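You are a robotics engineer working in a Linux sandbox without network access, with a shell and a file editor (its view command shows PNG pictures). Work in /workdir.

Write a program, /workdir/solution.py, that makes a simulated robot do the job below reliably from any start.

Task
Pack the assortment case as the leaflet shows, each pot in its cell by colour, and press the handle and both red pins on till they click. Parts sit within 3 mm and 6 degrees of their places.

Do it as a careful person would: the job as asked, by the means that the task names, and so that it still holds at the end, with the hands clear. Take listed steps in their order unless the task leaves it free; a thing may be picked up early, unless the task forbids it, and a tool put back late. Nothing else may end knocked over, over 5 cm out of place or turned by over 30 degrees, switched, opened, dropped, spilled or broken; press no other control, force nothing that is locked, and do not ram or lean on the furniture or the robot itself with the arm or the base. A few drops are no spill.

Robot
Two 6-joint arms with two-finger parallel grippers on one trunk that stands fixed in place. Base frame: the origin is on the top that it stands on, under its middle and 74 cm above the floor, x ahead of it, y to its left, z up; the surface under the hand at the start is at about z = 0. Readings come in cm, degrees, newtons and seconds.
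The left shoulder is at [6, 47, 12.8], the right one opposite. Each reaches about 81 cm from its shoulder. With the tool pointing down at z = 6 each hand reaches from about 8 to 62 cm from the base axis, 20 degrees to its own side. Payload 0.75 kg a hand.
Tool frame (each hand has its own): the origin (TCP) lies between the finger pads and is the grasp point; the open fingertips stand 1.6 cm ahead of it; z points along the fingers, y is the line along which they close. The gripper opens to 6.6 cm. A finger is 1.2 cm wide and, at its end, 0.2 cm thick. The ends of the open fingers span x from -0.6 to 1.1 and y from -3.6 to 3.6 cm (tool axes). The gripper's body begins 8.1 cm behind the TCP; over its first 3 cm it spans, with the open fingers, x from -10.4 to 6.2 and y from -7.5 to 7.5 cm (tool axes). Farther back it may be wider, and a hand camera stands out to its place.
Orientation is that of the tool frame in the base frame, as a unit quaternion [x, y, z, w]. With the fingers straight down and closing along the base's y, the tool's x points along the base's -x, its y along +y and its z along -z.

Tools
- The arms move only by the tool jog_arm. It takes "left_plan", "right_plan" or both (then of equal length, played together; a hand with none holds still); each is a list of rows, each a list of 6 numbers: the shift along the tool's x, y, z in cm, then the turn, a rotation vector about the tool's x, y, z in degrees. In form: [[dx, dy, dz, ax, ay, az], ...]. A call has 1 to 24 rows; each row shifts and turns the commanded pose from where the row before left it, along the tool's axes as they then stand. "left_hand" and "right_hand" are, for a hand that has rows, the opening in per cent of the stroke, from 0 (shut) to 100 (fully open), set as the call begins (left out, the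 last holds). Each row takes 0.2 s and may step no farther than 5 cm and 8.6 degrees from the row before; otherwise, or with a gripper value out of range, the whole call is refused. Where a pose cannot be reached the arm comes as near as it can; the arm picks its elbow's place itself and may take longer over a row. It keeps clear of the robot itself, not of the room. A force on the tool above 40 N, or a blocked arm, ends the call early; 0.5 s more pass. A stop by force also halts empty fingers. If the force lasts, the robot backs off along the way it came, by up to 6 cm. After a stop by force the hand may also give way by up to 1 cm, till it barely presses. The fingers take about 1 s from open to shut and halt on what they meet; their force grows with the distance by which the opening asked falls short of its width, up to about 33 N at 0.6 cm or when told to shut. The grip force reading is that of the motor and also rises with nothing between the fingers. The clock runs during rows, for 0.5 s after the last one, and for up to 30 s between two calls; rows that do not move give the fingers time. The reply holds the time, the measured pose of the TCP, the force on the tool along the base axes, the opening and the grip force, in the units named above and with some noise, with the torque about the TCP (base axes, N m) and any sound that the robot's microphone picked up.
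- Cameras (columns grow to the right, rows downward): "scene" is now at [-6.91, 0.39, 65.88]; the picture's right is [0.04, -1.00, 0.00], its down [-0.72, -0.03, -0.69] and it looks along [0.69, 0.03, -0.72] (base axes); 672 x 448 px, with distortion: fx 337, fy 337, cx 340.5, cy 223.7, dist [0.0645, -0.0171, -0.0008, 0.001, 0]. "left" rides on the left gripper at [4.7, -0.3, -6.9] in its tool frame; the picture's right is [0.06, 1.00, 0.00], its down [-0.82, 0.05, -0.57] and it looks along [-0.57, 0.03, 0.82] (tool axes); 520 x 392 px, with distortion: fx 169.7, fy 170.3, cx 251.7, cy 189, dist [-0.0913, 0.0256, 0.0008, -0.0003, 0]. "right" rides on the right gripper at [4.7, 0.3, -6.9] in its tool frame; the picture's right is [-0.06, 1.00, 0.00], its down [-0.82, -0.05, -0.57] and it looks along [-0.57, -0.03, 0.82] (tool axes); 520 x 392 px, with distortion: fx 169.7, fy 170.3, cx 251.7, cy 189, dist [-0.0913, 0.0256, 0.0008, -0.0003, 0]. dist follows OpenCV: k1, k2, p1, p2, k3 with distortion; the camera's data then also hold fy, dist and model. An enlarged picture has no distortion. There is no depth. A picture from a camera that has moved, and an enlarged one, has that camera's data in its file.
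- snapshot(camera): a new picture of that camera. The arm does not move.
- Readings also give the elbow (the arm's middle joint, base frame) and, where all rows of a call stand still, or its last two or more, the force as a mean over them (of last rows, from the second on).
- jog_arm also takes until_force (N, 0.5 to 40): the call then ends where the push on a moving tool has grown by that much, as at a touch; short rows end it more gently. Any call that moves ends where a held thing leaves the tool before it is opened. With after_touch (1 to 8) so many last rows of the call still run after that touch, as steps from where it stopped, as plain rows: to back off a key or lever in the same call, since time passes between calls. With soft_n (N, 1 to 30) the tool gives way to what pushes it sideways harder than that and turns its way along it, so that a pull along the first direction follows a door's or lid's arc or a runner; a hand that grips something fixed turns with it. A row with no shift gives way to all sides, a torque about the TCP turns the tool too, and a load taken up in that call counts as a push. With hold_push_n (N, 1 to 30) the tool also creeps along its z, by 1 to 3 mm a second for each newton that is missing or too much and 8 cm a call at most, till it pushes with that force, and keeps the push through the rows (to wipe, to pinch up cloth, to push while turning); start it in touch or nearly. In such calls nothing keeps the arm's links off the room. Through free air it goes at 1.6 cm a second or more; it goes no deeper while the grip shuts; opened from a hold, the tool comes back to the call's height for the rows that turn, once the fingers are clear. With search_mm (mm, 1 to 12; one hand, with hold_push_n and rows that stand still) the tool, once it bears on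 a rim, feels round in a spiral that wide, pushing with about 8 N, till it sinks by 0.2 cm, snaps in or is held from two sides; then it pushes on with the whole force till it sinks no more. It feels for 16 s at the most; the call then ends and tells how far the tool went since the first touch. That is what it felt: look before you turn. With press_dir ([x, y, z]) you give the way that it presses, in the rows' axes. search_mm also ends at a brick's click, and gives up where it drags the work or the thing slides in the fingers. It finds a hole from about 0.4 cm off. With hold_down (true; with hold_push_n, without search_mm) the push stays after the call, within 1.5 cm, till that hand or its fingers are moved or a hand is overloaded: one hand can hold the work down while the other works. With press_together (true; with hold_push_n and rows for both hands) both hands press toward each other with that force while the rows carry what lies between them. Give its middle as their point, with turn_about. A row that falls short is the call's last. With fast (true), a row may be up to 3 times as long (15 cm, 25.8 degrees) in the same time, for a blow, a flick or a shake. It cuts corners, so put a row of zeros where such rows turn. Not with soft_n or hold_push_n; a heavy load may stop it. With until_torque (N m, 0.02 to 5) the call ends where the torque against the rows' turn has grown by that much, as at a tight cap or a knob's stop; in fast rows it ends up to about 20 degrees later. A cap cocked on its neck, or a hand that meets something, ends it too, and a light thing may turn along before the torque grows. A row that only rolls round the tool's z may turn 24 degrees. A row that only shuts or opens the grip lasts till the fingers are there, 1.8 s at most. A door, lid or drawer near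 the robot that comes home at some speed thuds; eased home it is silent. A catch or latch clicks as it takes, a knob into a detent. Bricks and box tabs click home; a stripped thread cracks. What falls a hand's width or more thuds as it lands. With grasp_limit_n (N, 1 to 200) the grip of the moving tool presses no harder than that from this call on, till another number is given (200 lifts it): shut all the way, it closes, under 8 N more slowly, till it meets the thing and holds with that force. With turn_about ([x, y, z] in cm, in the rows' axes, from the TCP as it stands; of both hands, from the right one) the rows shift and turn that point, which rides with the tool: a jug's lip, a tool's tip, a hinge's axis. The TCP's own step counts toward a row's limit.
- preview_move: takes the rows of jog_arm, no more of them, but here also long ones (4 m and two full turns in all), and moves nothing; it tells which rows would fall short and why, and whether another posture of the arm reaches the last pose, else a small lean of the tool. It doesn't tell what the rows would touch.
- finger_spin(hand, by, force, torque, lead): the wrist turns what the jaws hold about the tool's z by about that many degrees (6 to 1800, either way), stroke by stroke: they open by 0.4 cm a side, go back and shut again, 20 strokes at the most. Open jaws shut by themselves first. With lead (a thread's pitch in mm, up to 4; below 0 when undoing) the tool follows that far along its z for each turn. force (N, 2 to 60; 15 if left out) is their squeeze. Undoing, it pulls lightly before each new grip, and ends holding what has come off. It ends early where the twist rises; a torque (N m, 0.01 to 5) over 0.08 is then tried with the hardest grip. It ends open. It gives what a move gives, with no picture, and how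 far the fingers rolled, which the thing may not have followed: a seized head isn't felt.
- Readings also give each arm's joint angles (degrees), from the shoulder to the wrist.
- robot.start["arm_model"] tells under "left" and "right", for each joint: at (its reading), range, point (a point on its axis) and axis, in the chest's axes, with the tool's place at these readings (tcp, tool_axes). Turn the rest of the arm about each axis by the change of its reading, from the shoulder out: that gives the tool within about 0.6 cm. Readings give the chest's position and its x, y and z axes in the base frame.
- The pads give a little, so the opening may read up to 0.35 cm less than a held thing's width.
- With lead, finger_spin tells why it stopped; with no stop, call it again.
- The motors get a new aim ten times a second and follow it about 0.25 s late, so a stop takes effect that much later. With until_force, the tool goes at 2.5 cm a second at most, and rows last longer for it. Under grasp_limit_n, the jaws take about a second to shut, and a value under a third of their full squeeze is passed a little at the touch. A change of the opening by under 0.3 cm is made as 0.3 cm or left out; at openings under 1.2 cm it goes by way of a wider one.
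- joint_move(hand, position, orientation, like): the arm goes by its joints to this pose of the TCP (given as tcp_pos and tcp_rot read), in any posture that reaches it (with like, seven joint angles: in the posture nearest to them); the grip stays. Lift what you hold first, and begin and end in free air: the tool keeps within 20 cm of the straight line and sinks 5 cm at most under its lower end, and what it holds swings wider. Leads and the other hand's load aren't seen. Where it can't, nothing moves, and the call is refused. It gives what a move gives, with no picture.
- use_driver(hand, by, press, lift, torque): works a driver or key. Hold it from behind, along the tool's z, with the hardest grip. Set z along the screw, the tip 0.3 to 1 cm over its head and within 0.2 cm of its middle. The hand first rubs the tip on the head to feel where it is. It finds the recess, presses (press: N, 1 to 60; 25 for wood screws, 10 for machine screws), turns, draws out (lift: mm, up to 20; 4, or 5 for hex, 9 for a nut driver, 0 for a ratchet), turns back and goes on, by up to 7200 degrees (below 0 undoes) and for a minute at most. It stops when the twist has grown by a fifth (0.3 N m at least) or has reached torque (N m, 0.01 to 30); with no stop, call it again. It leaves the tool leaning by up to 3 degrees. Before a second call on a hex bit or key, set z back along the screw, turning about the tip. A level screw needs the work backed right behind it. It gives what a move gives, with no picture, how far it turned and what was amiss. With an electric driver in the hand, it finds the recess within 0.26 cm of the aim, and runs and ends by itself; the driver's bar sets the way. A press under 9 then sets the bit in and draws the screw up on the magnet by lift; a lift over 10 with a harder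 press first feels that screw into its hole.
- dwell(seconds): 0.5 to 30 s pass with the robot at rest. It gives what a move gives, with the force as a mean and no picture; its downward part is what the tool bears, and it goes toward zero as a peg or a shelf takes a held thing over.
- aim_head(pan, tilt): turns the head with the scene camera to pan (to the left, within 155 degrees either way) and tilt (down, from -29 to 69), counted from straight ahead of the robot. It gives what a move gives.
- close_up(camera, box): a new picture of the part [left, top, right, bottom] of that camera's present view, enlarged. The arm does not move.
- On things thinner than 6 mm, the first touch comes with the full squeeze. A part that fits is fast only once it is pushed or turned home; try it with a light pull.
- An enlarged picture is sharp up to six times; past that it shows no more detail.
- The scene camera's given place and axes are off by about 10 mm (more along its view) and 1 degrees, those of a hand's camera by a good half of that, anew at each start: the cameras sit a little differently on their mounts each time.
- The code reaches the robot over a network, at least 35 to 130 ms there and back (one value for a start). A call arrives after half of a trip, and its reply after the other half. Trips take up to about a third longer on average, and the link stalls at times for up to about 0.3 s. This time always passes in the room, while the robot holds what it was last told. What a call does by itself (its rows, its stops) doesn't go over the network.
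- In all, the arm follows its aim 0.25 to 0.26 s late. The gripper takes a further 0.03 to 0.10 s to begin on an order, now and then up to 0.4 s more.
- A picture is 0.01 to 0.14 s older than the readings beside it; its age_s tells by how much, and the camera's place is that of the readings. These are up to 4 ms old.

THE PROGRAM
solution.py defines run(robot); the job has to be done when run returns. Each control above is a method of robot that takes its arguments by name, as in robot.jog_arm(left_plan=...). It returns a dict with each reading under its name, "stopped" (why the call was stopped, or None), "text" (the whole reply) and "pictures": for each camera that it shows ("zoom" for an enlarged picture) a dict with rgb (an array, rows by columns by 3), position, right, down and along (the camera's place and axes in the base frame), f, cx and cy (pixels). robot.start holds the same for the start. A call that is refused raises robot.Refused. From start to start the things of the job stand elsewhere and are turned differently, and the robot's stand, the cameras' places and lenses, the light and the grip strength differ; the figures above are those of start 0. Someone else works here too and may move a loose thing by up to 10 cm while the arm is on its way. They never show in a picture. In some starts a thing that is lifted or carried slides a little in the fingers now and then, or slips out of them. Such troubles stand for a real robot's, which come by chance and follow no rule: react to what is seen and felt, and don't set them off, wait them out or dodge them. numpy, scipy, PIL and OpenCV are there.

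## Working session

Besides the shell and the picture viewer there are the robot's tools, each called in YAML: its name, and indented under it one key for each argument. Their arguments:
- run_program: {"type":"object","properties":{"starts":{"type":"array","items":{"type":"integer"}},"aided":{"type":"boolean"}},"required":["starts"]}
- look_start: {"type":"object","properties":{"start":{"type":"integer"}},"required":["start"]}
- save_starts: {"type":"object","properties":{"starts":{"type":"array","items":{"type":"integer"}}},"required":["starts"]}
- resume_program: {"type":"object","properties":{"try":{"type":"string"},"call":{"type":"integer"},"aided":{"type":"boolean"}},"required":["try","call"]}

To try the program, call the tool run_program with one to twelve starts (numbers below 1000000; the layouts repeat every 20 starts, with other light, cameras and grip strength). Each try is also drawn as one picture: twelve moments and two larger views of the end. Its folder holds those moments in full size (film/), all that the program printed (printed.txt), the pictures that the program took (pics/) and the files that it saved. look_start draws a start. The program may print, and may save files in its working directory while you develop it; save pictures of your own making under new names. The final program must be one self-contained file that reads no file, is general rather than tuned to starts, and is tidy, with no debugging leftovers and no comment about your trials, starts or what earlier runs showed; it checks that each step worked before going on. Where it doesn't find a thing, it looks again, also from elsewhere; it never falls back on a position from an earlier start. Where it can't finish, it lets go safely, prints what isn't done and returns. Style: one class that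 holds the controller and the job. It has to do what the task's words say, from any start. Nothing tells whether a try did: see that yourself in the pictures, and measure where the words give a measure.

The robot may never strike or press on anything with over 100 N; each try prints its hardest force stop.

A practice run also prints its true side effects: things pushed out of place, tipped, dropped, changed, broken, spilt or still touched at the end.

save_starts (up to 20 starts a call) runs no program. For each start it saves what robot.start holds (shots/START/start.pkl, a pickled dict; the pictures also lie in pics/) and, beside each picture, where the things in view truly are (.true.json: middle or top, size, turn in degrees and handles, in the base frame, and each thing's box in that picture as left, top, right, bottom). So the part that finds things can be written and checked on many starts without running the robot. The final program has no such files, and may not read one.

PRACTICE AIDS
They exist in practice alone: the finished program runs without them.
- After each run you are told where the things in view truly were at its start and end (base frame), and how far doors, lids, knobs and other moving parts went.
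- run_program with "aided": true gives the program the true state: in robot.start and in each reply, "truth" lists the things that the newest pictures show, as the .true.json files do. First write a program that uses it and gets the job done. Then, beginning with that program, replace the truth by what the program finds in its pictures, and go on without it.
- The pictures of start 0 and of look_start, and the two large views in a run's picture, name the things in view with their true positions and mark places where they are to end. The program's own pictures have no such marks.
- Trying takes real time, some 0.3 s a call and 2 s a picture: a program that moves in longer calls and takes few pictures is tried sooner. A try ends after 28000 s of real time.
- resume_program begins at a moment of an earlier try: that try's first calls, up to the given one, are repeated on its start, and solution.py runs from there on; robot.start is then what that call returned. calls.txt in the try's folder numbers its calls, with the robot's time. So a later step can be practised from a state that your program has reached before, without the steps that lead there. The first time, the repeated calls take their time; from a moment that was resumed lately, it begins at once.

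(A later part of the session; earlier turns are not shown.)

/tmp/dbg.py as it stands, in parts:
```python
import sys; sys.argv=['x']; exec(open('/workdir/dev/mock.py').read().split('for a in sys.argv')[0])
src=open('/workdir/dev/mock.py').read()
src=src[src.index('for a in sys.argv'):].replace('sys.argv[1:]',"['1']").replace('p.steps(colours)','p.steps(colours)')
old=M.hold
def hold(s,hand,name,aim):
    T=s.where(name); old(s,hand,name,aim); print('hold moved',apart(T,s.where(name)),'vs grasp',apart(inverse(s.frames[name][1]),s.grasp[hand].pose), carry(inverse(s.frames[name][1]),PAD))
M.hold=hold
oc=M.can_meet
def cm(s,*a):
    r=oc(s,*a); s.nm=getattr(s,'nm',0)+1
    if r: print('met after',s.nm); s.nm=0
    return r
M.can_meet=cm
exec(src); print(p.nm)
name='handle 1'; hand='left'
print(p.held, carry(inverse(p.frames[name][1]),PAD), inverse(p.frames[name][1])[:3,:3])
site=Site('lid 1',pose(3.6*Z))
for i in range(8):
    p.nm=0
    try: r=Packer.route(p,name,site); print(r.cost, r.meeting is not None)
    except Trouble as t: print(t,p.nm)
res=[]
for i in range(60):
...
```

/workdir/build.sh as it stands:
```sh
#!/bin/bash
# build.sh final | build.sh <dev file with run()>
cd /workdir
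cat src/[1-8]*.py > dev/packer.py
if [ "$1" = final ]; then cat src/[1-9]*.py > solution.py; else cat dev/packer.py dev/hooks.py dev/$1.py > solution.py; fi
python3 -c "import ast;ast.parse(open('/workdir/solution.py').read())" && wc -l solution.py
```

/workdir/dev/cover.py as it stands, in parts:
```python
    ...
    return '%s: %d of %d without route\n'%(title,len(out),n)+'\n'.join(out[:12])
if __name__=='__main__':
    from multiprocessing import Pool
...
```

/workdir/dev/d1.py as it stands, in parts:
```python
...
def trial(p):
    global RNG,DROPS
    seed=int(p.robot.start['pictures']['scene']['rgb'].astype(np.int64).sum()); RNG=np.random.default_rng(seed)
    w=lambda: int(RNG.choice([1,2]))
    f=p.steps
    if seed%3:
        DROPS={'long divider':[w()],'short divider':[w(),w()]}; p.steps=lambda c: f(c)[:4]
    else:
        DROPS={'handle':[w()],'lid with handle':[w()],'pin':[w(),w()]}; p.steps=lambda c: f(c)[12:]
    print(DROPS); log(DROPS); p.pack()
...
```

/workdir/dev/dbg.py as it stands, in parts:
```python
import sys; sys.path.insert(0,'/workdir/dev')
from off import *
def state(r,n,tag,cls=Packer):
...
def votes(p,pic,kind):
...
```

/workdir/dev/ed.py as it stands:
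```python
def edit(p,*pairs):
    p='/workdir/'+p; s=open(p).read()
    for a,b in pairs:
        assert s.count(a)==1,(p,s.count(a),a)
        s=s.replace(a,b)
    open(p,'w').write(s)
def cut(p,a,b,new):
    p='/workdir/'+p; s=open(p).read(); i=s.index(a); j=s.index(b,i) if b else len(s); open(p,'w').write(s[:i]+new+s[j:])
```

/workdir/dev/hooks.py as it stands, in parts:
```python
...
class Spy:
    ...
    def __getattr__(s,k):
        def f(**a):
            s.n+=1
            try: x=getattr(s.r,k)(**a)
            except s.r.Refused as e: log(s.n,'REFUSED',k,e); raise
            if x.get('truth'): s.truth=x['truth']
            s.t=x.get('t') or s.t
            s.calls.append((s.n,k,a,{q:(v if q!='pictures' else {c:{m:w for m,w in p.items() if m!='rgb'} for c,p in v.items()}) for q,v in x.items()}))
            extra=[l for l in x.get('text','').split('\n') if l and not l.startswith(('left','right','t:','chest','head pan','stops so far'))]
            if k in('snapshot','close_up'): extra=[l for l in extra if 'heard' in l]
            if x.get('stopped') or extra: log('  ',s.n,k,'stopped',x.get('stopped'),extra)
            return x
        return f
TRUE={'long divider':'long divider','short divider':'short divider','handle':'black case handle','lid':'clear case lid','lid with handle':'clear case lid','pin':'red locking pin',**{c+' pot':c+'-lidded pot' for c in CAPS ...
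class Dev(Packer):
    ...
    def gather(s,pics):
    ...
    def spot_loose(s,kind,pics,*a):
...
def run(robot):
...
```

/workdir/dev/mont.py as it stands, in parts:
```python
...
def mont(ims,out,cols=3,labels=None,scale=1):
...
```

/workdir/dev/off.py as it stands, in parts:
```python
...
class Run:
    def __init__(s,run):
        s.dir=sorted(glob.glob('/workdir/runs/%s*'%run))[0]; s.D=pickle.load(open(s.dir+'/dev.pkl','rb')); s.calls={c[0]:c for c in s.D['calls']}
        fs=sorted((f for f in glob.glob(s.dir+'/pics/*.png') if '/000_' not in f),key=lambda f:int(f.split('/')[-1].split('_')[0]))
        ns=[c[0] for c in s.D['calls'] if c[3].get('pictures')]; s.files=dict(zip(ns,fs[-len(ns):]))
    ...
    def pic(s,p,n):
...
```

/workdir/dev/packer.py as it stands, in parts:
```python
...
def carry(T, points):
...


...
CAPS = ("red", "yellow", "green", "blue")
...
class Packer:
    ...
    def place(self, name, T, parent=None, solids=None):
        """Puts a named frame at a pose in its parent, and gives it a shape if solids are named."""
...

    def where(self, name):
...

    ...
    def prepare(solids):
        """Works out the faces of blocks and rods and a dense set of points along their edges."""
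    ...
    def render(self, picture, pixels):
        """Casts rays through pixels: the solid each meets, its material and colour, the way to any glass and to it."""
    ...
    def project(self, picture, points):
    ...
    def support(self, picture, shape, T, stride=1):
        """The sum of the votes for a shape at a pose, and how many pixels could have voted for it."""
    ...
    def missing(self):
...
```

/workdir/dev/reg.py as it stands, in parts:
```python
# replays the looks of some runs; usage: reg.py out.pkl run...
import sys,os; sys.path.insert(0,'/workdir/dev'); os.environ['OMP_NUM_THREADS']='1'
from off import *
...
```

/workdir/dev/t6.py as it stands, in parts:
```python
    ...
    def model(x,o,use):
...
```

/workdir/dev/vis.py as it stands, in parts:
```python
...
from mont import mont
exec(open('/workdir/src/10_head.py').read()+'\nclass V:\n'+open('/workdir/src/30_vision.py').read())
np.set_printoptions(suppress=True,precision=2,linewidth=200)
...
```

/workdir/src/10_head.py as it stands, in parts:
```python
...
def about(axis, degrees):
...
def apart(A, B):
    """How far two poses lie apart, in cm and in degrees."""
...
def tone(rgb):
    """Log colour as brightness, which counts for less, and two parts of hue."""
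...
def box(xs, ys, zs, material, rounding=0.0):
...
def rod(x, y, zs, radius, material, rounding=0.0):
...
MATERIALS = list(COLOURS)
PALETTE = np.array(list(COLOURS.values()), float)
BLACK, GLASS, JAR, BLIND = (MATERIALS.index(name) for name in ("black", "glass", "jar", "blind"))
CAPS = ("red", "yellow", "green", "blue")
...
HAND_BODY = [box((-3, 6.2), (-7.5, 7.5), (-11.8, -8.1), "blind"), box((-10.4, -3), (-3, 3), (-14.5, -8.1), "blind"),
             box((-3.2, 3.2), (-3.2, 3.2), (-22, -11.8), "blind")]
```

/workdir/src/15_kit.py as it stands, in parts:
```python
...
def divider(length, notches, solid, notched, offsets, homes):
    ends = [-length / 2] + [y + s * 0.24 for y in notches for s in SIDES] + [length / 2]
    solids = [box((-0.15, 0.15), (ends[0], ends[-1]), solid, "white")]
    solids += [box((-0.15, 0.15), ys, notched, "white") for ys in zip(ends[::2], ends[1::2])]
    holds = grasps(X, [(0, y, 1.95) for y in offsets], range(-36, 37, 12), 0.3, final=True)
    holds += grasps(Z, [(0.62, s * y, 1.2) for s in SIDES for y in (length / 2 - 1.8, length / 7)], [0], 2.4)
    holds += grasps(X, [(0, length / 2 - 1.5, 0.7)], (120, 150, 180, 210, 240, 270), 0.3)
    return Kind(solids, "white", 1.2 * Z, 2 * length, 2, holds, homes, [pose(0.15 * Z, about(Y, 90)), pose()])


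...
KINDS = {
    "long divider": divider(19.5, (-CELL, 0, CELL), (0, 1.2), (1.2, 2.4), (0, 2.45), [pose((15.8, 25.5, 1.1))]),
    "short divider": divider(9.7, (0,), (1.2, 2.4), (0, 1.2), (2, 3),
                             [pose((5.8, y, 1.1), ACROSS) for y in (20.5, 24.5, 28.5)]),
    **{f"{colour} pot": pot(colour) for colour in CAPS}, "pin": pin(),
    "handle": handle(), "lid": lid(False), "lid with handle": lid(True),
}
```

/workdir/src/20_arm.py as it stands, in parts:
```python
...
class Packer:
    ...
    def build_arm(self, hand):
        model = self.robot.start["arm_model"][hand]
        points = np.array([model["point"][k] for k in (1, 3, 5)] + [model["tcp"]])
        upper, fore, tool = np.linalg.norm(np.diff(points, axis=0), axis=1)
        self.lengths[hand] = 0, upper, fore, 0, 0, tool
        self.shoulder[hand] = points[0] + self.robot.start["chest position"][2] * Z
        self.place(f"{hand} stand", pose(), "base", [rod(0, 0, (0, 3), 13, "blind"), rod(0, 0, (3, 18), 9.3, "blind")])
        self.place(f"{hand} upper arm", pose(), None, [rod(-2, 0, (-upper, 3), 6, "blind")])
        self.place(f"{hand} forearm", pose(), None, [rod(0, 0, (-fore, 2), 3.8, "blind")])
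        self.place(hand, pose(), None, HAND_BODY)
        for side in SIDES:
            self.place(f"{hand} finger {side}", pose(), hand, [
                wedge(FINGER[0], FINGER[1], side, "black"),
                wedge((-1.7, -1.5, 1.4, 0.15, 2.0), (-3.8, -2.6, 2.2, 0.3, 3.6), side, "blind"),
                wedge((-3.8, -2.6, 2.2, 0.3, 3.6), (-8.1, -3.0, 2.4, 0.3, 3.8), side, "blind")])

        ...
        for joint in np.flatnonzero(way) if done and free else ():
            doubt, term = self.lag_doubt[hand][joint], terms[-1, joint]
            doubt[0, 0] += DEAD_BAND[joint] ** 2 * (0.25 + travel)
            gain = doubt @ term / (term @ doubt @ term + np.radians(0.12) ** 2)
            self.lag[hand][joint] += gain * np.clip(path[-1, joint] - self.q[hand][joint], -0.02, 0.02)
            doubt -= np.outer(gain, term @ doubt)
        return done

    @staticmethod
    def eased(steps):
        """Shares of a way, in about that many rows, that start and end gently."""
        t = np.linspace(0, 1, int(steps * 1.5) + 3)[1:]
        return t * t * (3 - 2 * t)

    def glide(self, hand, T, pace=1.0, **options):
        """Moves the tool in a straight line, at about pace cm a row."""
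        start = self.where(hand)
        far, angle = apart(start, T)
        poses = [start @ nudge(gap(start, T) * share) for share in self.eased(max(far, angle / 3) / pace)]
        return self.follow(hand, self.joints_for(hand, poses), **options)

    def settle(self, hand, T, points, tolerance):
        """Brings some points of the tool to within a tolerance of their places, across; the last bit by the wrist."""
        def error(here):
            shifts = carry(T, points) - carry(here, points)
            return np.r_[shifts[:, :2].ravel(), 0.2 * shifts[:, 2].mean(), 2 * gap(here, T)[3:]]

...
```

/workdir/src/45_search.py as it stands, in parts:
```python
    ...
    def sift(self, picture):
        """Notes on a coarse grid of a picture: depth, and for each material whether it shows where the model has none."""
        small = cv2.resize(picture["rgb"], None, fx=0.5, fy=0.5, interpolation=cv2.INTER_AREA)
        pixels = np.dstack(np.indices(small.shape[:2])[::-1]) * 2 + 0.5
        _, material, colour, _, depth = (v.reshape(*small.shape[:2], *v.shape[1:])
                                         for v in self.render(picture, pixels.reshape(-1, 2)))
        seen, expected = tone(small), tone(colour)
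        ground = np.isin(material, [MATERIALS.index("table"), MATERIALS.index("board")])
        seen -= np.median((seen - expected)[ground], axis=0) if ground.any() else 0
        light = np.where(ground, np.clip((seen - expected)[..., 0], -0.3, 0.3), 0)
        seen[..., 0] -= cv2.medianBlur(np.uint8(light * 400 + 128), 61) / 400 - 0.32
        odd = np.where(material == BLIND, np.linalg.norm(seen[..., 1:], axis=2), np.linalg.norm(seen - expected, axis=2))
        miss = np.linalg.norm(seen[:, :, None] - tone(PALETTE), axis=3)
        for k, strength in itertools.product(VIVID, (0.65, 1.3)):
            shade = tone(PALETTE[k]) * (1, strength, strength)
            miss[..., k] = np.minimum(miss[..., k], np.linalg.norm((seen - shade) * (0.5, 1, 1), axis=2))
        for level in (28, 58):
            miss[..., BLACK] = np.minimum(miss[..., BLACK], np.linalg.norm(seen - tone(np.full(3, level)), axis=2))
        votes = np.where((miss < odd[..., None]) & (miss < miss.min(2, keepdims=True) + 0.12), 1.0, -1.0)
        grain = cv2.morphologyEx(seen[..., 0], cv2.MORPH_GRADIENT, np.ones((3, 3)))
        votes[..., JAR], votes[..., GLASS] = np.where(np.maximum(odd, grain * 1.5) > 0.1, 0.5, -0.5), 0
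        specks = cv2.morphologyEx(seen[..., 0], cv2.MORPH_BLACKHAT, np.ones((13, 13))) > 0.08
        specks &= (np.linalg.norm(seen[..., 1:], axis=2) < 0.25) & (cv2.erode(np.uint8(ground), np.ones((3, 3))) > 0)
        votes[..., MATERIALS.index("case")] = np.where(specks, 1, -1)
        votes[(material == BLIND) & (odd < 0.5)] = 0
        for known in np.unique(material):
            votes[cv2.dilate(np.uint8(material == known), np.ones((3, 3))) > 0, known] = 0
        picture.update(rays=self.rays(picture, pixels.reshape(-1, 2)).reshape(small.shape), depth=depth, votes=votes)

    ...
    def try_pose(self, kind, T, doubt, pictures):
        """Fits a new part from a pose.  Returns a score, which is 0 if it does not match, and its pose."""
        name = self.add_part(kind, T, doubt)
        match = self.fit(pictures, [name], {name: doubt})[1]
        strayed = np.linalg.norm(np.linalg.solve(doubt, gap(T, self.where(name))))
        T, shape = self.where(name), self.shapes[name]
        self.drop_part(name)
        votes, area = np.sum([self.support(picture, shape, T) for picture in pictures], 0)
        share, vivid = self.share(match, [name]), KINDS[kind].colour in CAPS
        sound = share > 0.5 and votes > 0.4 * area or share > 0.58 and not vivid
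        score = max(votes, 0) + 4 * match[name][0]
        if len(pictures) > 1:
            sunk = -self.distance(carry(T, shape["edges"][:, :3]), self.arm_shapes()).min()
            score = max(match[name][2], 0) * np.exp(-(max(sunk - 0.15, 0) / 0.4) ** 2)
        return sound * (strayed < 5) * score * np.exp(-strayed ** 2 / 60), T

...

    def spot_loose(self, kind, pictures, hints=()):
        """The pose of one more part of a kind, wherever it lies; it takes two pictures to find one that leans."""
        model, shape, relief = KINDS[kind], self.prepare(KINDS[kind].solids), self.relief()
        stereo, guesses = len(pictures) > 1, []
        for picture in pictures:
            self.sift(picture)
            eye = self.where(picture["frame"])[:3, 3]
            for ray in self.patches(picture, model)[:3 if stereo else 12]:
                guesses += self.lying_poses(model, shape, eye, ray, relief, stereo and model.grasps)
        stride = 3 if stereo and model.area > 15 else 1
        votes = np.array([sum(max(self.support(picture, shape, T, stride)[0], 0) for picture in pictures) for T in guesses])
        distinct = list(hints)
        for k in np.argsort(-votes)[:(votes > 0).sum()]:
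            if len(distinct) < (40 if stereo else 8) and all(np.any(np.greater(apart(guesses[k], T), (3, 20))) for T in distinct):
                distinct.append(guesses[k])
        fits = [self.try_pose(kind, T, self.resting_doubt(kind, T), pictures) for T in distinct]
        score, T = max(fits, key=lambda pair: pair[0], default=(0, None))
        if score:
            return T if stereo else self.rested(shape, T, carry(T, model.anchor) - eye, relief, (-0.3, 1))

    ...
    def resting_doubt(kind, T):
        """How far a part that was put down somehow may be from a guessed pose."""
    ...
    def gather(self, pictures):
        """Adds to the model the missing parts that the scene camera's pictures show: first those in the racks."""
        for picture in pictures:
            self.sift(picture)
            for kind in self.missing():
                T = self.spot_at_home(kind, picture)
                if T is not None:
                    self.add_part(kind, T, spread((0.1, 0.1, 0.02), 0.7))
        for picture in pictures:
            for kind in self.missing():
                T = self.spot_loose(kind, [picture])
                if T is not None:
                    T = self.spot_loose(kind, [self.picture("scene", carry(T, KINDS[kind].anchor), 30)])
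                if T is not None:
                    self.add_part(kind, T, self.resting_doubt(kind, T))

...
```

View /tmp/a.png

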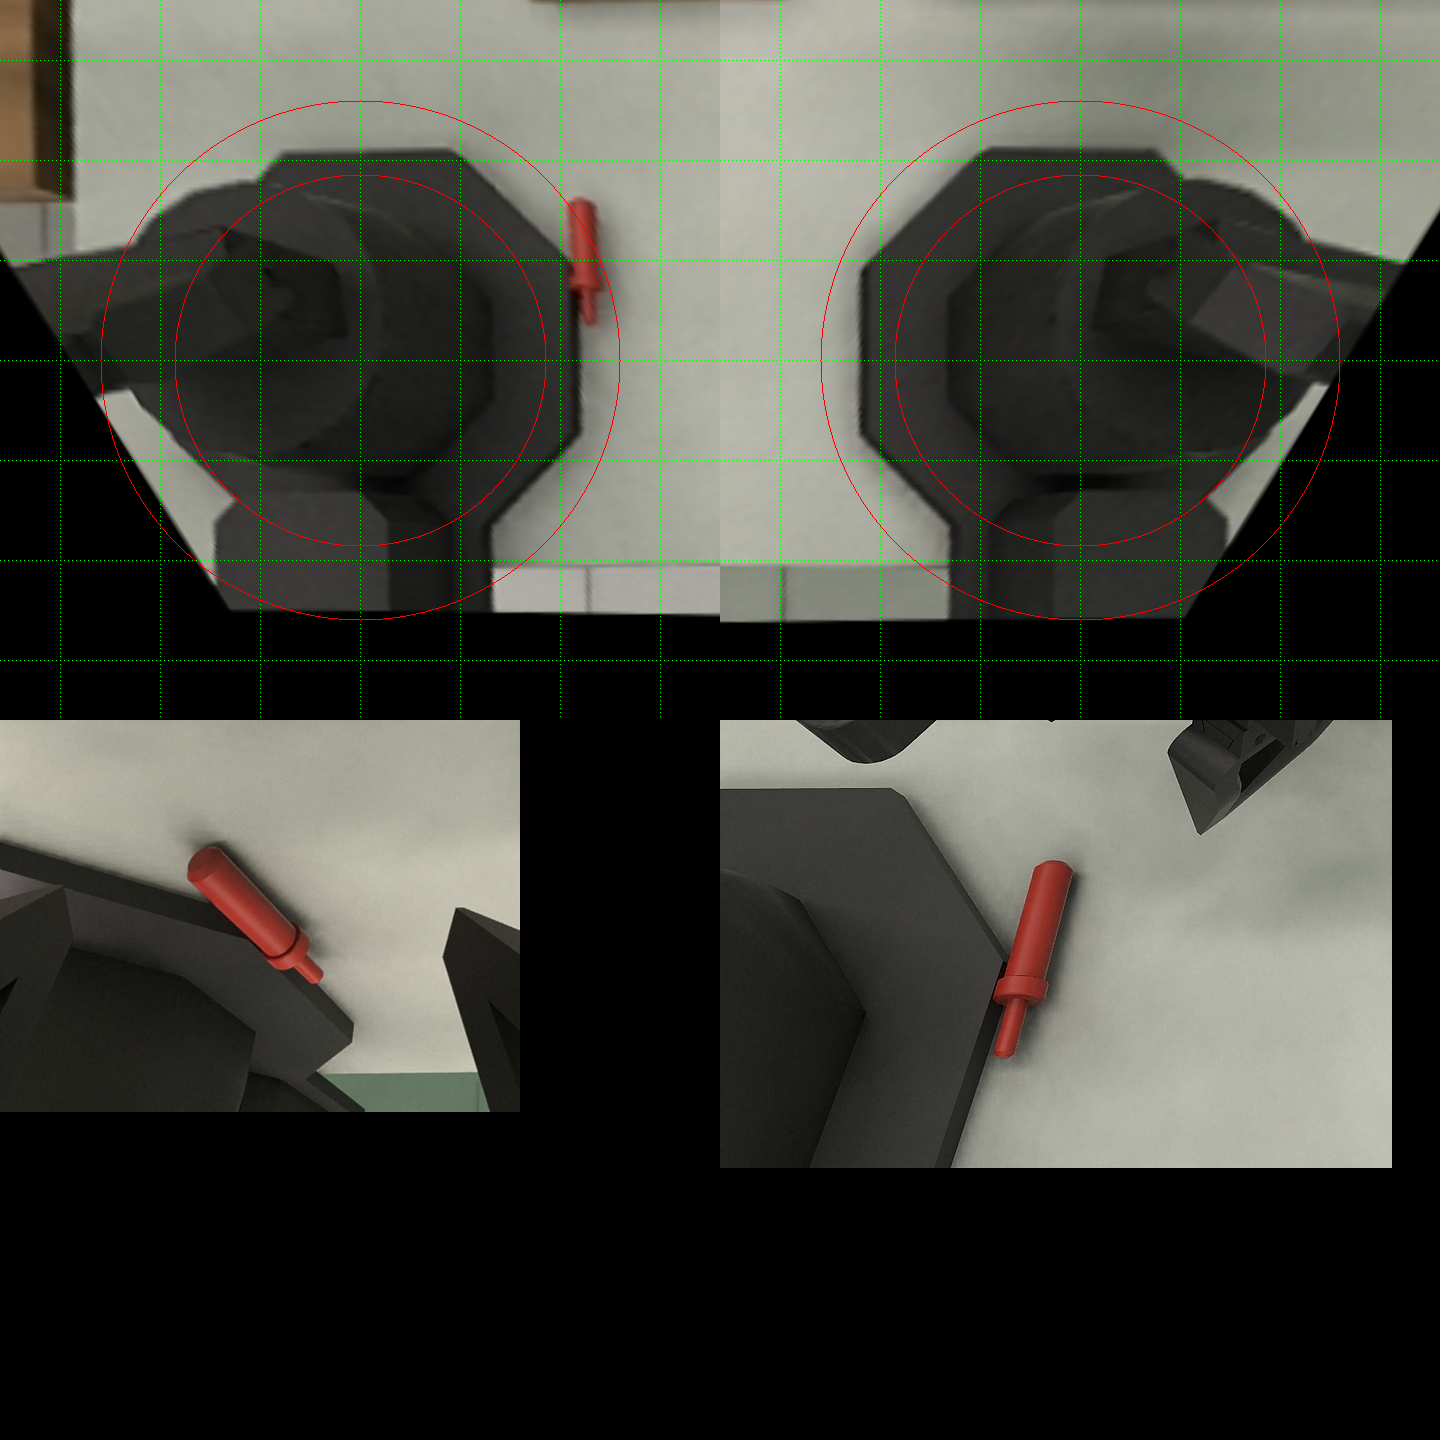

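```bash
cd /workdir && ls -d runs/0[01]* | sed 's/runs.//; s/_start.*//' | uniq -c | tr '\n' ' '; cat > dev/sreg.py <<'EOF'
# replays the searches of some runs; usage: sreg.py out.pkl run...
import sys,os; sys.path.insert(0,'/workdir/dev'); os.environ['OMP_NUM_THREADS']='1'
from dbg import *
cv2.setNumThreads(1)
TRUE={'long divider':'long divider','short divider':'short divider','handle':'black case handle','lid':'clear case lid','lid with handle':'clear case lid','pin':'red locking pin',**{c+' pot':c+'-lidded pot' for c in CAPS}}
def mid(p,kind,T): return carry(T,p.prepare(KINDS[kind].solids)['middle'] if 'with' not in kind else 2.25*Z)
def truths(r,n,O,kind):
    seen={}
    for k in range(n-3,n+1):
        if k in r.calls and r.calls[k][3].get('truth'):
            for x in r.calls[k][3]['truth']:
                if x['name']==TRUE[kind]: seen[tuple(np.round(x['centre']))]=(np.array(x['centre'])-O,x['tilt'])
    return list(seen.values())
class P(Packer):
    def try_pose(s,kind,T,doubt,pics):
        f=s.fit; got=[]
        def g(*a):
            r=f(*a); got.append(list(r[1].values())[0]); return r
        s.fit=g; sc,T2=super().try_pose(kind,T,doubt,pics); del s.fit
        s.tried.append((sc,T2,got[0],np.sum([s.support(p,s.prepare(KINDS[kind].solids),T2) for p in pics],0))); return sc,T2
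def one(run):
    out=[]; r=Run(run); O=np.array([x for x in r.D['start']['truth'] if x['name']=='long divider'][0]['centre'])-[15.8,25.5,2.3]; last=None; nf=0
    for m,info,st in list(r.D['states']):
        t=time.process_time()
        if info=='gather':
            p=state(r,m,'gather',P); p.tried=[]; miss=p.missing()
            if not miss or (miss==last and nf>=2) : continue
            nf=nf+1 if miss==last else 1; last=miss
            ks=[m] if r.calls[m][1]=='snapshot' else [m-2,m-1,m]; pics=[r.pic(p,k) for k in ks]; more=[]
            for k in range(m+1,m+30):
                if k not in r.calls or r.calls[k][1] not in('close_up','snapshot'): break
                more.append(r.pic(p,k))
            def picture(cam,pt=None,w=0):
                ok=[q for q in more+pics if (np.abs(p.project(q,pt)-(336,224))<(336-7*q['f']/70,224-5*q['f']/70)).all()] or pics
                return dict(max(ok,key=lambda q:q['f']-np.linalg.norm(p.project(q,pt)-(336,224))))
            p.picture=picture; old=set(p.parts); p.gather(pics)
            for n in set(p.parts)-old:
                kind=p.parts[n]; c=mid(p,kind,p.where(n)); T=truths(r,m,O,kind); e=min([np.linalg.norm(c-x) for x,_ in T],default=99)
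                tr=[x for x in p.tried if x[0] and np.linalg.norm(mid(p,kind,x[1])-c)<1.2]
                out.append(dict(run=run,m=m,mode='mono',kind=kind,e=e,c=c,loose=np.linalg.norm(p.doubt[n][:3])>.3,info=max(tr,key=lambda x:x[0])[2:] if tr else None))
            for kind in p.missing():
                T=[(x,a) for x,a in truths(r,m,O,kind) if all(np.linalg.norm(x-mid(p,kind,p.where(n)))>1.5 for n in p.parts if p.parts[n]==kind)]
                out.append(dict(run=run,m=m,mode='mono',kind=kind,e=None,true=T,loose=True))
        elif isinstance(info,tuple) and info[0]=='spot':
            p=state(r,m,'spot',P); p.tried=[]; kind=info[1]; pics=[r.pic(p,k) for k in info[2]]
            T=[(x,a) for x,a in truths(r,m,O,kind) if all(np.linalg.norm(x-mid(p,kind,p.where(n)))>1.5 for n in p.parts if p.parts[n]==kind)]
            inview=[(x,a) for x,a in T if all((np.abs(p.project(q,x)/np.array(q['rgb'].shape[1::-1])-.5)<.48).all() for q in pics)]
            if not inview and m%3: continue
            F=p.spot_loose(kind,pics,*info[3])
            if F is None: out.append(dict(run=run,m=m,mode='stereo',kind=kind,e=None,true=inview,loose=True))
            else:
                c=mid(p,kind,F); out.append(dict(run=run,m=m,mode='stereo',kind=kind,c=c,true=inview,e=min([np.linalg.norm(c-x) for x,_ in T],default=99),loose=True,info=max(p.tried,key=lambda x:x[0])[2:],cpu=time.process_time()-t))
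    return out
def summary(R):
    for mode in('mono','stereo'):
        X=[x for x in R if x['mode']==mode and x['loose']]; lim=1.5 if mode=='mono' else .6
        print(mode,'right',sum(x['e'] is not None and x['e']<lim for x in X),'wrong',sum(x['e'] is not None and x['e']>=lim for x in X),'missed',sum(x['e'] is None and bool(x['true']) for x in X),'absent',sum(x['e'] is None and not x['true'] for x in X))
        for x in X:
            if x['e'] is None and x['true']: print('   missed',x['run'],x['m'],x['kind'],x['true'])
            elif x['e'] is not None and x['e']>=lim: print('   wrong',x['run'],x['m'],x['kind'],'%.1f'%x['e'],x['c'],x['info'])
    print('home wrong',[(x['run'],x['kind']) for x in R if not x['loose'] and x['e']>.6],'of',sum(not x['loose'] for x in R))
if __name__=='__main__':
    from multiprocessing import Pool
    runs=[os.path.basename(d) for a in sys.argv[2:] for d in sorted(glob.glob('/workdir/runs/%s*'%a)) if os.path.exists(d+'/dev.pkl') and os.path.getsize(d+'/dev.pkl')]
    def safe(run):
        try: return one(run)
        except Exception as e: print('skip',run,repr(e)); return []
    R=sum(Pool(2).map(safe,runs,1),[]); pickle.dump(R,open(sys.argv[1],'wb')); summary(R)
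EOF
time python3 -W ignore dev/sreg.py /tmp/s0.pkl 014 015 016 017 018
```

```text
      1 002       1 003       1 004       1 005       1 006       1 007       8 008       4 009       4 010       4 011       4 012       4 013       8 014      12 015       1 016       8 017       6 018 
Still running in the background as job /tmp/bash_jobs.1000/6a4a2c9a89b7 (pid 8681).
```

```bash
cat /tmp/bash_jobs.1000/6a4a2c9a89b7/stdout /tmp/bash_jobs.1000/6a4a2c9a89b7/stderr | cut -c1-230; cd /workdir; python3 - <<'EOF'
import pickle,numpy as np
R=pickle.load(open('/tmp/s0.pkl','rb'))
for mode,lim in(('mono',1.5),('stereo',.6)):
  for g in('divider','pot','pin','handle','lid'):
    X=[x for x in R if x['mode']==mode and x['loose'] and x['e'] is not None and x['e']<lim and g in x['kind'] and x['info'] is not None]
    if X:
        M=np.array([np.r_[x['info'][0],x['info'][1]] for x in X]); f=lambda v:np.percentile(v,[0,10,50]).round(2)
        print(mode,g,len(X),'found',f(M[:,0]),'share',f(M[:,0]/np.maximum(M[:,1],24)),'score',f(M[:,2]),'votes/area',f(M[:,3]/np.maximum(M[:,4],1)))
EOF
```

```text
      1 002       1 003       1 004       1 005       1 006       1 007       8 008       4 009       4 010       4 011       4 012       4 013       8 014      12 015       1 016       8 017       6 018 mono right 86 wrong 1 miss
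   missed 014_start10 15 handle [(array([-7.7, 18.9,  1.6]), 119)]
   missed 014_start15 543 handle [(array([-7.7, 18.2,  1.6]), 122)]
   wrong 015_start106 293 green pot 2.3 [  8.85 -11.16   4.27] (array([30. , 35. , 20.9]), array([1093.5,  464. ]))
   missed 015_start106 626 lid [(array([11.8,  2.9,  3.2]), 0)]
   missed 015_start106 630 lid [(array([11.8,  2.9,  3.2]), 0)]
   missed 018_start141 189 lid with handle [(array([13. ,  0. ,  3.2]), 0)]
   missed 018_start141 192 lid with handle [(array([13. ,  0. ,  3.2]), 0)]
   missed 018_start143 82 long divider [(array([14.1, 19.3,  4. ]), 11)]
   missed 018_start143 84 long divider [(array([14.1, 19.3,  4. ]), 11)]
   missed 018_start145 15 handle [(array([-7.7, 19.7,  1.5]), 118)]
   missed 018_start145 58 handle [(array([-7.7, 19.7,  1.5]), 118)]
   missed 018_start145 87 handle [(array([-7.7, 19.7,  1.5]), 118)]
   missed 018_start145 159 handle [(array([-7.7, 19.7,  1.5]), 117)]
   missed 018_start145 185 handle [(array([-7.7, 19.7,  1.5]), 117)]
   missed 018_start145 210 handle [(array([-7.7, 19.7,  1.5]), 117)]
   missed 018_start145 258 handle [(array([-7.7, 19.7,  1.5]), 117)]
   missed 018_start145 300 handle [(array([-7.7, 19.7,  1.5]), 117)]
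   missed 018_start148 15 lid [(array([14.2, -1. ,  3.2]), 0)]
   missed 018_start148 56 lid [(array([14.2, -1. ,  3.2]), 0)]
   missed 018_start148 80 lid [(array([14.2, -1. ,  3.2]), 0)]
   missed 018_start148 151 short divider [(array([ 6. , 16.2,  2.1]), 0)]
   missed 018_start148 152 short divider [(array([ 6. , 16.2,  2.1]), 0)]
   missed 018_start150 190 lid with handle [(array([7.5, 1.6, 4.7]), 17)]
   missed 018_start150 191 lid with handle [(array([7.5, 1.6, 4.7]), 17)]
   missed 018_start150 286 pin [(array([-20.8,  33.1,   0.7]), 92)]
stereo right 92 wrong 14 missed 5 absent 12
   missed 018_start141 198 lid with handle [(array([13. ,  0. ,  3.2]), 0)]
   missed 018_start143 89 long divider [(array([14.1, 19.3,  4. ]), 11)]
   wrong 018_start148 158 short divider 16.3 [15.2   3.42  6.19] (array([21.  , 24.  , 15.13]), array([1322., 1871.]))
   wrong 018_start148 162 short divider 16.8 [17.17  4.25  5.98] (array([23.  , 23.  ,  9.33]), array([2812., 4708.]))
   wrong 018_start148 186 short divider 16.4 [17.48  5.43  6.54] (array([28.  , 33.  ,  5.33]), array([3245., 5912.]))
   wrong 018_start148 213 short divider 14.5 [19.88 20.37  1.37] (array([43.  , 74.  ,  4.28]), array([2518., 6635.]))
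   wrong 018_start148 253 short divider 17.6 [18.6  30.15  2.86] (array([38.  , 38.  , 31.44]), array([1994., 2338.]))
   wrong 018_start150 423 pin 2.6 [-18.79  32.47   2.2 ] (array([16.  , 16.  , 12.86]), array([59., 82.]))
   wrong 018_start150 428 pin 1.6 [-19.88  32.83   1.97] (array([25.  , 49.  ,  7.63]), array([ 811., 1340.]))
   wrong 018_start150 454 pin 3.0 [-19.24  32.05   3.04] (array([34. , 34. , 23.3]), array([1629., 2368.]))
   missed 018_start150 478 pin [(array([-20.8,  33.1,   0.7]), 92)]
   missed 018_start150 524 pin [(array([-20.8,  33.1,   0.7]), 92)]
   wrong 018_start150 575 pin 2.7 [-19.26  32.15   2.74] (array([14. , 14. ,  9.1]), array([1046., 2372.]))
   wrong 018_start150 604 pin 2.1 [-19.63  32.49   2.32] (array([19.  , 24.  ,  8.74]), array([1317., 2001.]))
   wrong 018_start150 631 pin 2.5 [-19.35  32.29   2.58] (array([32.  , 32.  , 22.92]), array([1563., 2271.]))
   wrong 018_start150 655 pin 2.4 [-19.72  32.16   2.57] (array([27. , 27. , 19.1]), array([1888., 2440.]))
   wrong 018_start150 682 pin 2.7 [-19.27  32.09   2.74] (array([14.  , 15.  ,  9.98]), array([1212., 1651.]))
   missed 018_start150 706 pin [(array([-20.8,  33.1,   0.7]), 92)]
   wrong 018_start150 757 pin 2.3 [-19.74  32.18   2.47] (array([23., 26., 14.]), array([1854., 3146.]))
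home wrong [] of 351

real	10m13.281s
user	17m33.724s
sys	0m16.474s
mono divider 1 found [82. 82. 82.] share [0.51 0.51 0.51] score [24.02 24.02 24.02] votes/area [0.61 0.61 0.61]
mono pot 52 found [28.  41.2 50. ] share [0.56 0.92 1.  ] score [ 6.29 27.03 35.47] votes/area [0.93 1.2  1.29]
mono pin 2 found [69. 70. 74.] share [0.88 0.89 0.92] score [44.75 45.76 49.8 ] votes/area [0.88 0.89 0.9 ]
mono handle 29 found [69.  77.6 93. ] share [0.64 0.67 0.78] score [33.67 42.66 47.34] votes/area [0.35 0.44 0.71]
mono lid 3 found [133. 136. 148.] share [0.64 0.65 0.66] score [56.67 63.   88.31] votes/area [0.23 0.28 0.47]
stereo divider 3 found [224.  228.4 246. ] share [0.72 0.73 0.77] score [149.18 153.48 170.71] votes/area [0.67 0.7  0.81]
stereo pot 51 found [ 67.  98. 113.] share [0.8  0.89 0.98] score [31.03 49.8  61.04] votes/area [0.91 1.01 1.17]
stereo pin 4 found [22. 22. 82.] share [0.76 0.8  0.9 ] score [18.03 18.05 39.67] votes/area [0.64 0.66 0.74]
stereo handle 31 found [164. 173. 190.] share [0.59 0.62 0.73] score [39.4  58.98 83.85] votes/area [0.1  0.11 0.39]
stereo lid 8 found [264.  273.8 331. ] share [0.81 0.86 0.89] score [156.82 159.62 179.1 ] votes/area [-0.4  -0.04  0.68]
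```

```bash
cd /workdir && cat > /tmp/e.py <<'EOF'
import sys; sys.path.insert(0,'/workdir/dev')
from ed import *
edit('src/45_search.py',
("""        _, material, colour, _, depth = (v.reshape(*small.shape[:2], *v.shape[1:])
                                         for v in self.render(picture, pixels.reshape(-1, 2)))
""","""        _, material, colour, tint, depth = (v.reshape(*small.shape[:2], *v.shape[1:])
                                            for v in self.render(picture, pixels.reshape(-1, 2)))
"""),
("""        light = np.where(ground,""","""        for area in (ground & (material == known) & (depth < tint) for known in np.unique(material[ground])):
            expected[area] += np.median((seen - expected)[area], axis=0) if area.sum() > 400 else 0
        light = np.where(ground,"""),
("""        for level in (28, 58):
            miss[..., BLACK] = np.minimum(miss[..., BLACK], np.linalg.norm(seen - tone(np.full(3, level)), axis=2))
""","""        for k, strength in ((BLACK, 0.65), (BLACK, 1.35), (WHITE, 0.7)):
            miss[..., k] = np.minimum(miss[..., k], np.linalg.norm(seen - tone(strength * PALETTE[k]), axis=2))
"""),
("""        votes[(material == BLIND) & (odd < 0.5)] = 0
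""","""        votes[(material == BLIND) & (odd < 0.5)] = 0
        votes[(tint < depth) & (odd < 0.3), WHITE] = 0
"""),
("""            score = max(match[name][2], 0) * np.exp(""","""            score = (match[name][0] > 50) * max(match[name][2], 0) * np.exp("""),
("""        distinct = list(hints)
        for k in np.argsort(-votes)[:(votes > 0).sum()]:
            if len(distinct) < (40 if stereo else 8) and all(np.any(np.greater(apart(guesses[k], T), (3, 20))) for T in distinct):
                distinct.append(guesses[k])
        fits = [self.try_pose(kind, T, self.resting_doubt(kind, T), pictures) for T in distinct]
""","""        guesses = [*hints, *self.shortlist(np.array(guesses), votes.astype(float), model.anchor, 40 if stereo else 10)]
        fits = [self.try_pose(kind, T, self.resting_doubt(kind, T), pictures) for T in guesses]
"""),
("""    def spot_loose(self""","""    @staticmethod
    def shortlist(poses, votes, anchor, count):
        \"\"\"Some poses with many votes that differ from each other, and do not all lie at one place.\"\"\"
        for _ in range(count):
            if votes.any():
                T = poses[votes.argmax()]
                near = np.linalg.norm((poses - T) @ np.r_[anchor, 1], axis=1) < 3
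                votes[near] *= np.where((poses[near, :3, :3] * T[:3, :3]).sum((1, 2)) > 2.88, 0, 0.1 ** (1 / count))
                yield T

    def spot_loose(self"""))
edit('src/10_head.py',
("""BLACK, GLASS, JAR, BLIND = (MATERIALS.index(name) for name in ("black", "glass", "jar", "blind"))""",
 """BLACK, WHITE, GLASS, JAR, BLIND = (MATERIALS.index(name) for name in ("black", "white", "glass", "jar", "blind"))"""))
edit('src/15_kit.py',('1.2 * Z, 2 * length,','1.2 * Z, length,'))
edit('src/20_arm.py',('[rod(0, 0, (0, 3), 13, "blind"), rod(0, 0, (3, 18), 9.3, "blind")]','STAND'))
edit('src/10_head.py',("""             box((-3.2, 3.2), (-3.2, 3.2), (-22, -11.8), "blind")]
""","""             box((-3.2, 3.2), (-3.2, 3.2), (-22, -11.8), "blind")]
STAND = [("block", box((-10.3, 10.3), (-4.3, 4.3), (0, 1), "")[1] @ about(Z, yaw), "black", 0.0) for yaw in range(0, 180, 45)]
STAND += [rod(0, 0, (1, 4), 7.5, "blind"), rod(0, 0, (4, 18), 9.3, "blind")]
"""))
EOF
python3 /tmp/e.py; ./build.sh e3; cat > /tmp/s.py <<'EOF'
import sys; sys.path.insert(0,'/workdir/dev')
from dbg import *
ims=[]
for run,m,kind in (('018_start148',15,'lid'),('015_start106',626,'lid'),('018_start141',189,'lid with handle')):
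    r=Run(run); p=state(r,m,'gather',V); print('==',run,[(k,r.calls[k][1]) for k in range(m,m+5)])
    for k in (m,m+1,m+2):
        if r.calls[k][1]!='close_up' : ims.append(np.zeros((448,672,3),np.uint8)); continue
        pic=r.pic(p,k); ims.append(votes(p,pic,kind)); print(k); T=p.spot_loose(kind,[pic]); print(None if T is None else T[:3,3])
mont(ims,'/tmp/a.png',3,scale=.8)
EOF
python3 -W ignore /tmp/s.py | cut -c1-170 | sed 's/np.float64//g; s/np.int64//g'
```

```text
2102 solution.py
== 018_start148 [(15, 'close_up'), (16, 'close_up'), (17, 'close_up'), (18, 'jog_arm'), (19, 'jog_arm')]
patches [[16.0, -4.5], [9.1, 5.7], [-8.4, -25.1], [7.6, -3.8], [7.9, -7.0], [-8.5, -19.5], [16.2, 2.9], [9.4, 9.3], [8.0, 1.1], [8.5, 5.5], [19.4, 23.4], [7.7, -6.6], [-8
15
   try [6.88 5.1  5.39] -> [6.82 4.27 4.83] tilt 1 match [ 40. 149. -31.] votes [((-10.0), (66))] score 0
   try [6.87 5.1  5.39] -> [6.51 4.42 5.11] tilt 0 match [ 10. 141. -61.] votes [((-1.0), (64))] score 0
   try [13.64  2.41  5.39] -> [14.13  2.58  5.26] tilt 1 match [ 29. 111. -20.] votes [((25.0), (59))] score 0
   try [6.87 5.1  5.39] -> [7.13 5.37 5.65] tilt 1 match [ 19. 120. -36.] votes [((1.0), (65))] score 0
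   try [13.81 -4.65  5.  ] -> [14.04 -4.6   5.06] tilt 0 match [105. 156.  57.] votes [((41.0), (59))] score 454
   try [ 5.77 -7.06  5.39] -> [ 5.6  -7.21  5.77] tilt 1 match [ 15. 140. -46.] votes [((21.0), (65))] score 0
   try [13.98  2.48  5.  ] -> [14.28  2.58  5.08] tilt 1 match [107. 153.  60.] votes [((40.0), (58))] score 460
   try [7.15 8.49 5.39] -> [7.08 8.38 5.5 ] tilt 0 match [ 13. 148. -62.] votes [((22.0), (64))] score 0
   try [ 5.77 -7.06  5.39] -> [ 5.89 -7.14  5.27] tilt 0 match [ 17. 150. -52.] votes [((24.0), (64))] score 0
   try [7.18 5.18 5.  ] -> [6.95 4.93 4.95] tilt 0 match [ 14. 168. -65.] votes [((24.0), (69))] score 0
[14.22 -1.    0.94]
patches [[12.6, -41.8], [24.6, -47.5], [1.8, -43.7], [5.7, -43.7], [10.2, -38.1], [6.9, -38.9], [8.0, -38.3], [-0.3, -43.7], [10.9, -40.7], [9.5, -38.7], [1.7, -41.8]]
16
   try [  6.56 -35.86   7.1 ] -> [  6.84 -35.63   7.03] tilt 0 match [ 32. 131. -25.] votes [((29.0), (205))] score 0
   try [  6.56 -35.86   7.1 ] -> [  7.03 -35.95   6.8 ] tilt 0 match [ 21. 129. -35.] votes [((37.0), (197))] score 0
   try [ -0.52 -39.97   5.9 ] -> [ -0.37 -40.33   6.03] tilt 0 match [ 36. 172. -31.] votes [((-23.0), (211))] score 0
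   try [  6.56 -35.86   7.1 ] -> [  6.89 -35.87   6.99] tilt 1 match [ 27. 138. -33.] votes [((38.0), (206))] score 0
   try [  7.51 -36.44   5.9 ] -> [  7.42 -36.49   5.97] tilt 0 match [ 21. 158. -45.] votes [((-14.0), (204))] score 0
None
patches [[-2.0, 30.4], [-4.1, 29.8], [-6.1, 22.9]]
17
   try [-5.48 28.28  5.  ] -> [-5.39 28.31  5.15] tilt 1 match [ 29. 185. -47.] votes [((130.0), (248))] score 0
   try [-7.42 21.68  5.  ] -> [-7.33 22.34  5.12] tilt 0 match [ 41. 178. -37.] votes [((-108.0), (260))] score 0
   try [-5.48 28.28  5.  ] -> [-5.86 29.31  4.87] tilt 1 match [ 29. 160. -32.] votes [((131.0), (257))] score 0
   try [-7.42 21.68  5.  ] -> [-7.19 22.15  5.04] tilt 0 match [  9. 170. -46.] votes [((-48.0), (244))] score 0
   try [-7.42 21.68  5.  ] -> [-7.29 21.79  5.11] tilt 1 match [ 17. 194. -59.] votes [((-41.0), (261))] score 0
   try [-7.42 21.68  5.  ] -> [-8.24 22.34  4.77] tilt 1 match [ 24. 182. -47.] votes [((-11.0), (249))] score 0
None
== 015_start106 [(626, 'close_up'), (627, 'close_up'), (628, 'close_up'), (629, 'close_up'), (630, 'snapshot')]
patches [[13.8, 6.7], [19.3, 5.4], [-8.5, -6.5], [13.6, -0.8], [19.3, 16.3], [-8.4, -15.1], [19.3, 3.0], [-8.5, 0.2], [6.6, -5.0]]
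626
   try [11.7   6.35  5.  ] -> [12.01  6.5   4.81] tilt 0 match [105. 113.  84.] votes [((40.0), (56))] score 452
   try [7.56 5.61 9.88] -> [7.78 5.74 9.78] tilt 0 match [36. 98. -7.] votes [((24.0), (62))] score 0
   try [9.59 5.98 7.48] -> [9.43 6.06 7.81] tilt 0 match [37. 91. -2.] votes [((25.0), (60))] score 0
   try [11.45 -0.89  5.  ] -> [11.91 -0.69  4.81] tilt 0 match [104. 112.  84.] votes [((39.0), (57))] score 446
   try [11.66  6.35  5.05] -> [11.9   6.47  4.88] tilt 2 match [ 44. 106.   4.] votes [((23.0), (60))] score 0
   try [11.38  6.3   5.38] -> [11.54  6.43  5.36] tilt 0 match [28. 77. -2.] votes [((25.0), (58))] score 0
   try [11.45 -0.89  5.  ] -> [11.69 -0.75  5.04] tilt 1 match [38. 92.  9.] votes [((13.0), (55))] score 0
   try [ 8.73 -0.99  8.21] -> [ 8.75 -0.85  8.5 ] tilt 0 match [44. 98.  3.] votes [((11.0), (62))] score 0
   try [9.17 5.9  7.98] -> [9.55 6.08 7.7 ] tilt 1 match [ 41. 143. -19.] votes [((4.0), (67))] score 0
   try [11.38  6.3   5.38] -> [11.45  6.39  5.42] tilt 1 match [31. 86.  1.] votes [((24.0), (58))] score 0
[11.8   2.88  0.93]
patches []
627
None
patches []
628
None
== 018_start141 [(189, 'close_up'), (190, 'close_up'), (191, 'close_up'), (192, 'snapshot'), (193, 'close_up')]
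patches [[16.8, 0.2], [-1.0, -11.1], [-0.5, -11.0], [-0.7, 3.8], [-0.7, 3.2]]
189
   try [12.77 -0.08  7.  ] -> [12.85  0.    7.07] tilt 1 match [138. 191.  89.] votes [((525.0), (835))] score 1035
   try [12.77 -0.08  7.  ] -> [12.85  0.    7.07] tilt 1 match [139. 191.  92.] votes [((525.0), (835))] score 1041
   try [-3.45  3.3   7.  ] -> [-2.82  2.55  6.89] tilt 1 match [ 12. 175. -76.] votes [((22.0), (874))] score 0
   try [-3.45  3.3   7.  ] -> [-3.03  2.65  7.17] tilt 0 match [  4. 156. -73.] votes [((85.0), (841))] score 0
   try [12.77 -0.08  7.  ] -> [13.25 -0.03  6.96] tilt 1 match [147. 183.  89.] votes [((579.0), (808))] score 950
   try [12.77 -0.08  7.  ] -> [13.34 -0.01  6.92] tilt 1 match [140. 161.  87.] votes [((592.0), (810))] score 951
   try [-3.45  3.3   7.  ] -> [-2.87  3.48  7.06] tilt 1 match [ 14. 160. -65.] votes [((270.0), (740))] score 0
   try [-3.45  3.3   7.  ] -> [-5.4   3.24  6.71] tilt 1 match [ 26. 153. -46.] votes [((-45.0), (747))] score 0
   try [12.77 -0.08  7.  ] -> [12.88 -0.04  7.06] tilt 1 match [141. 192.  90.] votes [((530.0), (828))] score 911
   try [12.77 -0.08  7.  ] -> [12.6  -1.11  7.28] tilt 1 match [ 21. 181. -42.] votes [((224.0), (828))] score 0
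[12.97 -0.    0.96]
patches [[16.8, -2.8], [17.0, -3.2], [4.8, 7.8], [4.8, 8.1]]
190
None
patches [[16.9, -2.5], [4.7, 6.9], [17.1, -3.3], [4.7, 8.1]]
191
None
```

View /tmp/a.png

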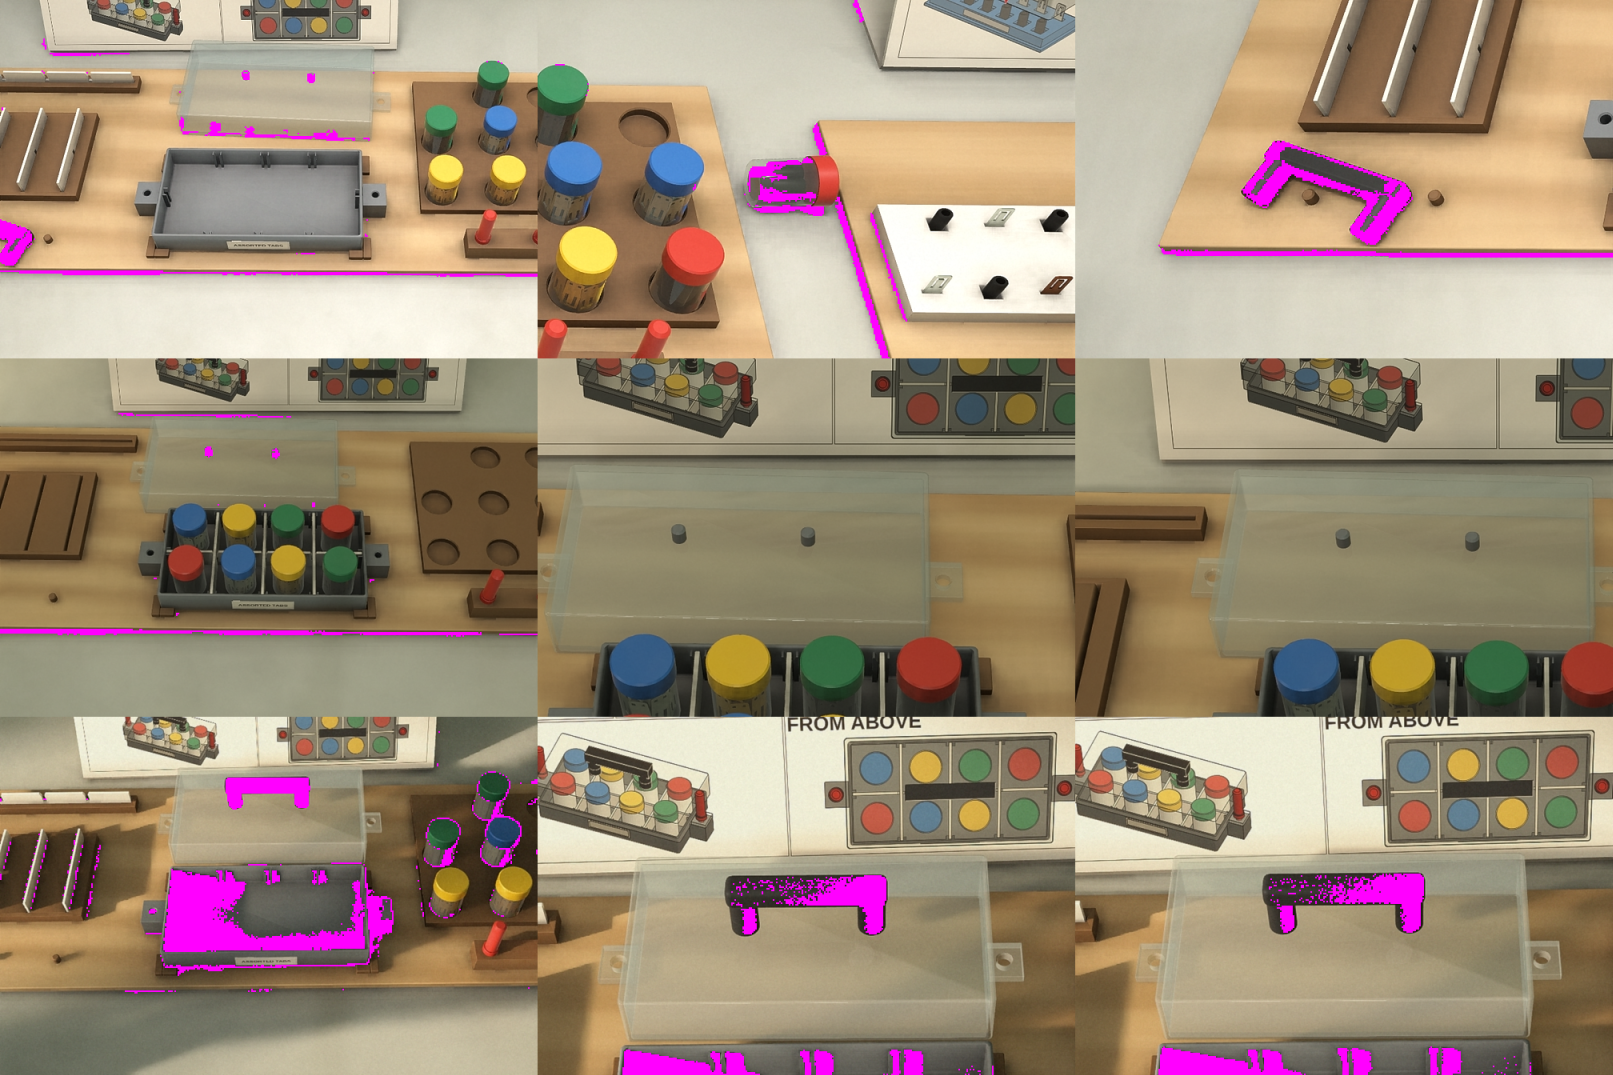

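```bash
cd /workdir && cat > /tmp/e.py <<'EOF'
import sys; sys.path.insert(0,'/workdir/dev')
from ed import *
edit('src/45_search.py',
("""[self.picture("scene", carry(T, KINDS[kind].anchor), 30)])""","""[self.picture("scene", carry(T, KINDS[kind].anchor), 30)], [T])"""))
EOF
python3 /tmp/e.py; ./build.sh e3; (time python3 -W ignore dev/sreg.py /tmp/s1.pkl 014 015 016 017 018) > /tmp/s1.txt 2>&1; cut -c1-200 /tmp/s1.txt
```

```text
2102 solution.py
Still running in the background as job /tmp/bash_jobs.1000/b4790a172c8d (pid 8762).
```

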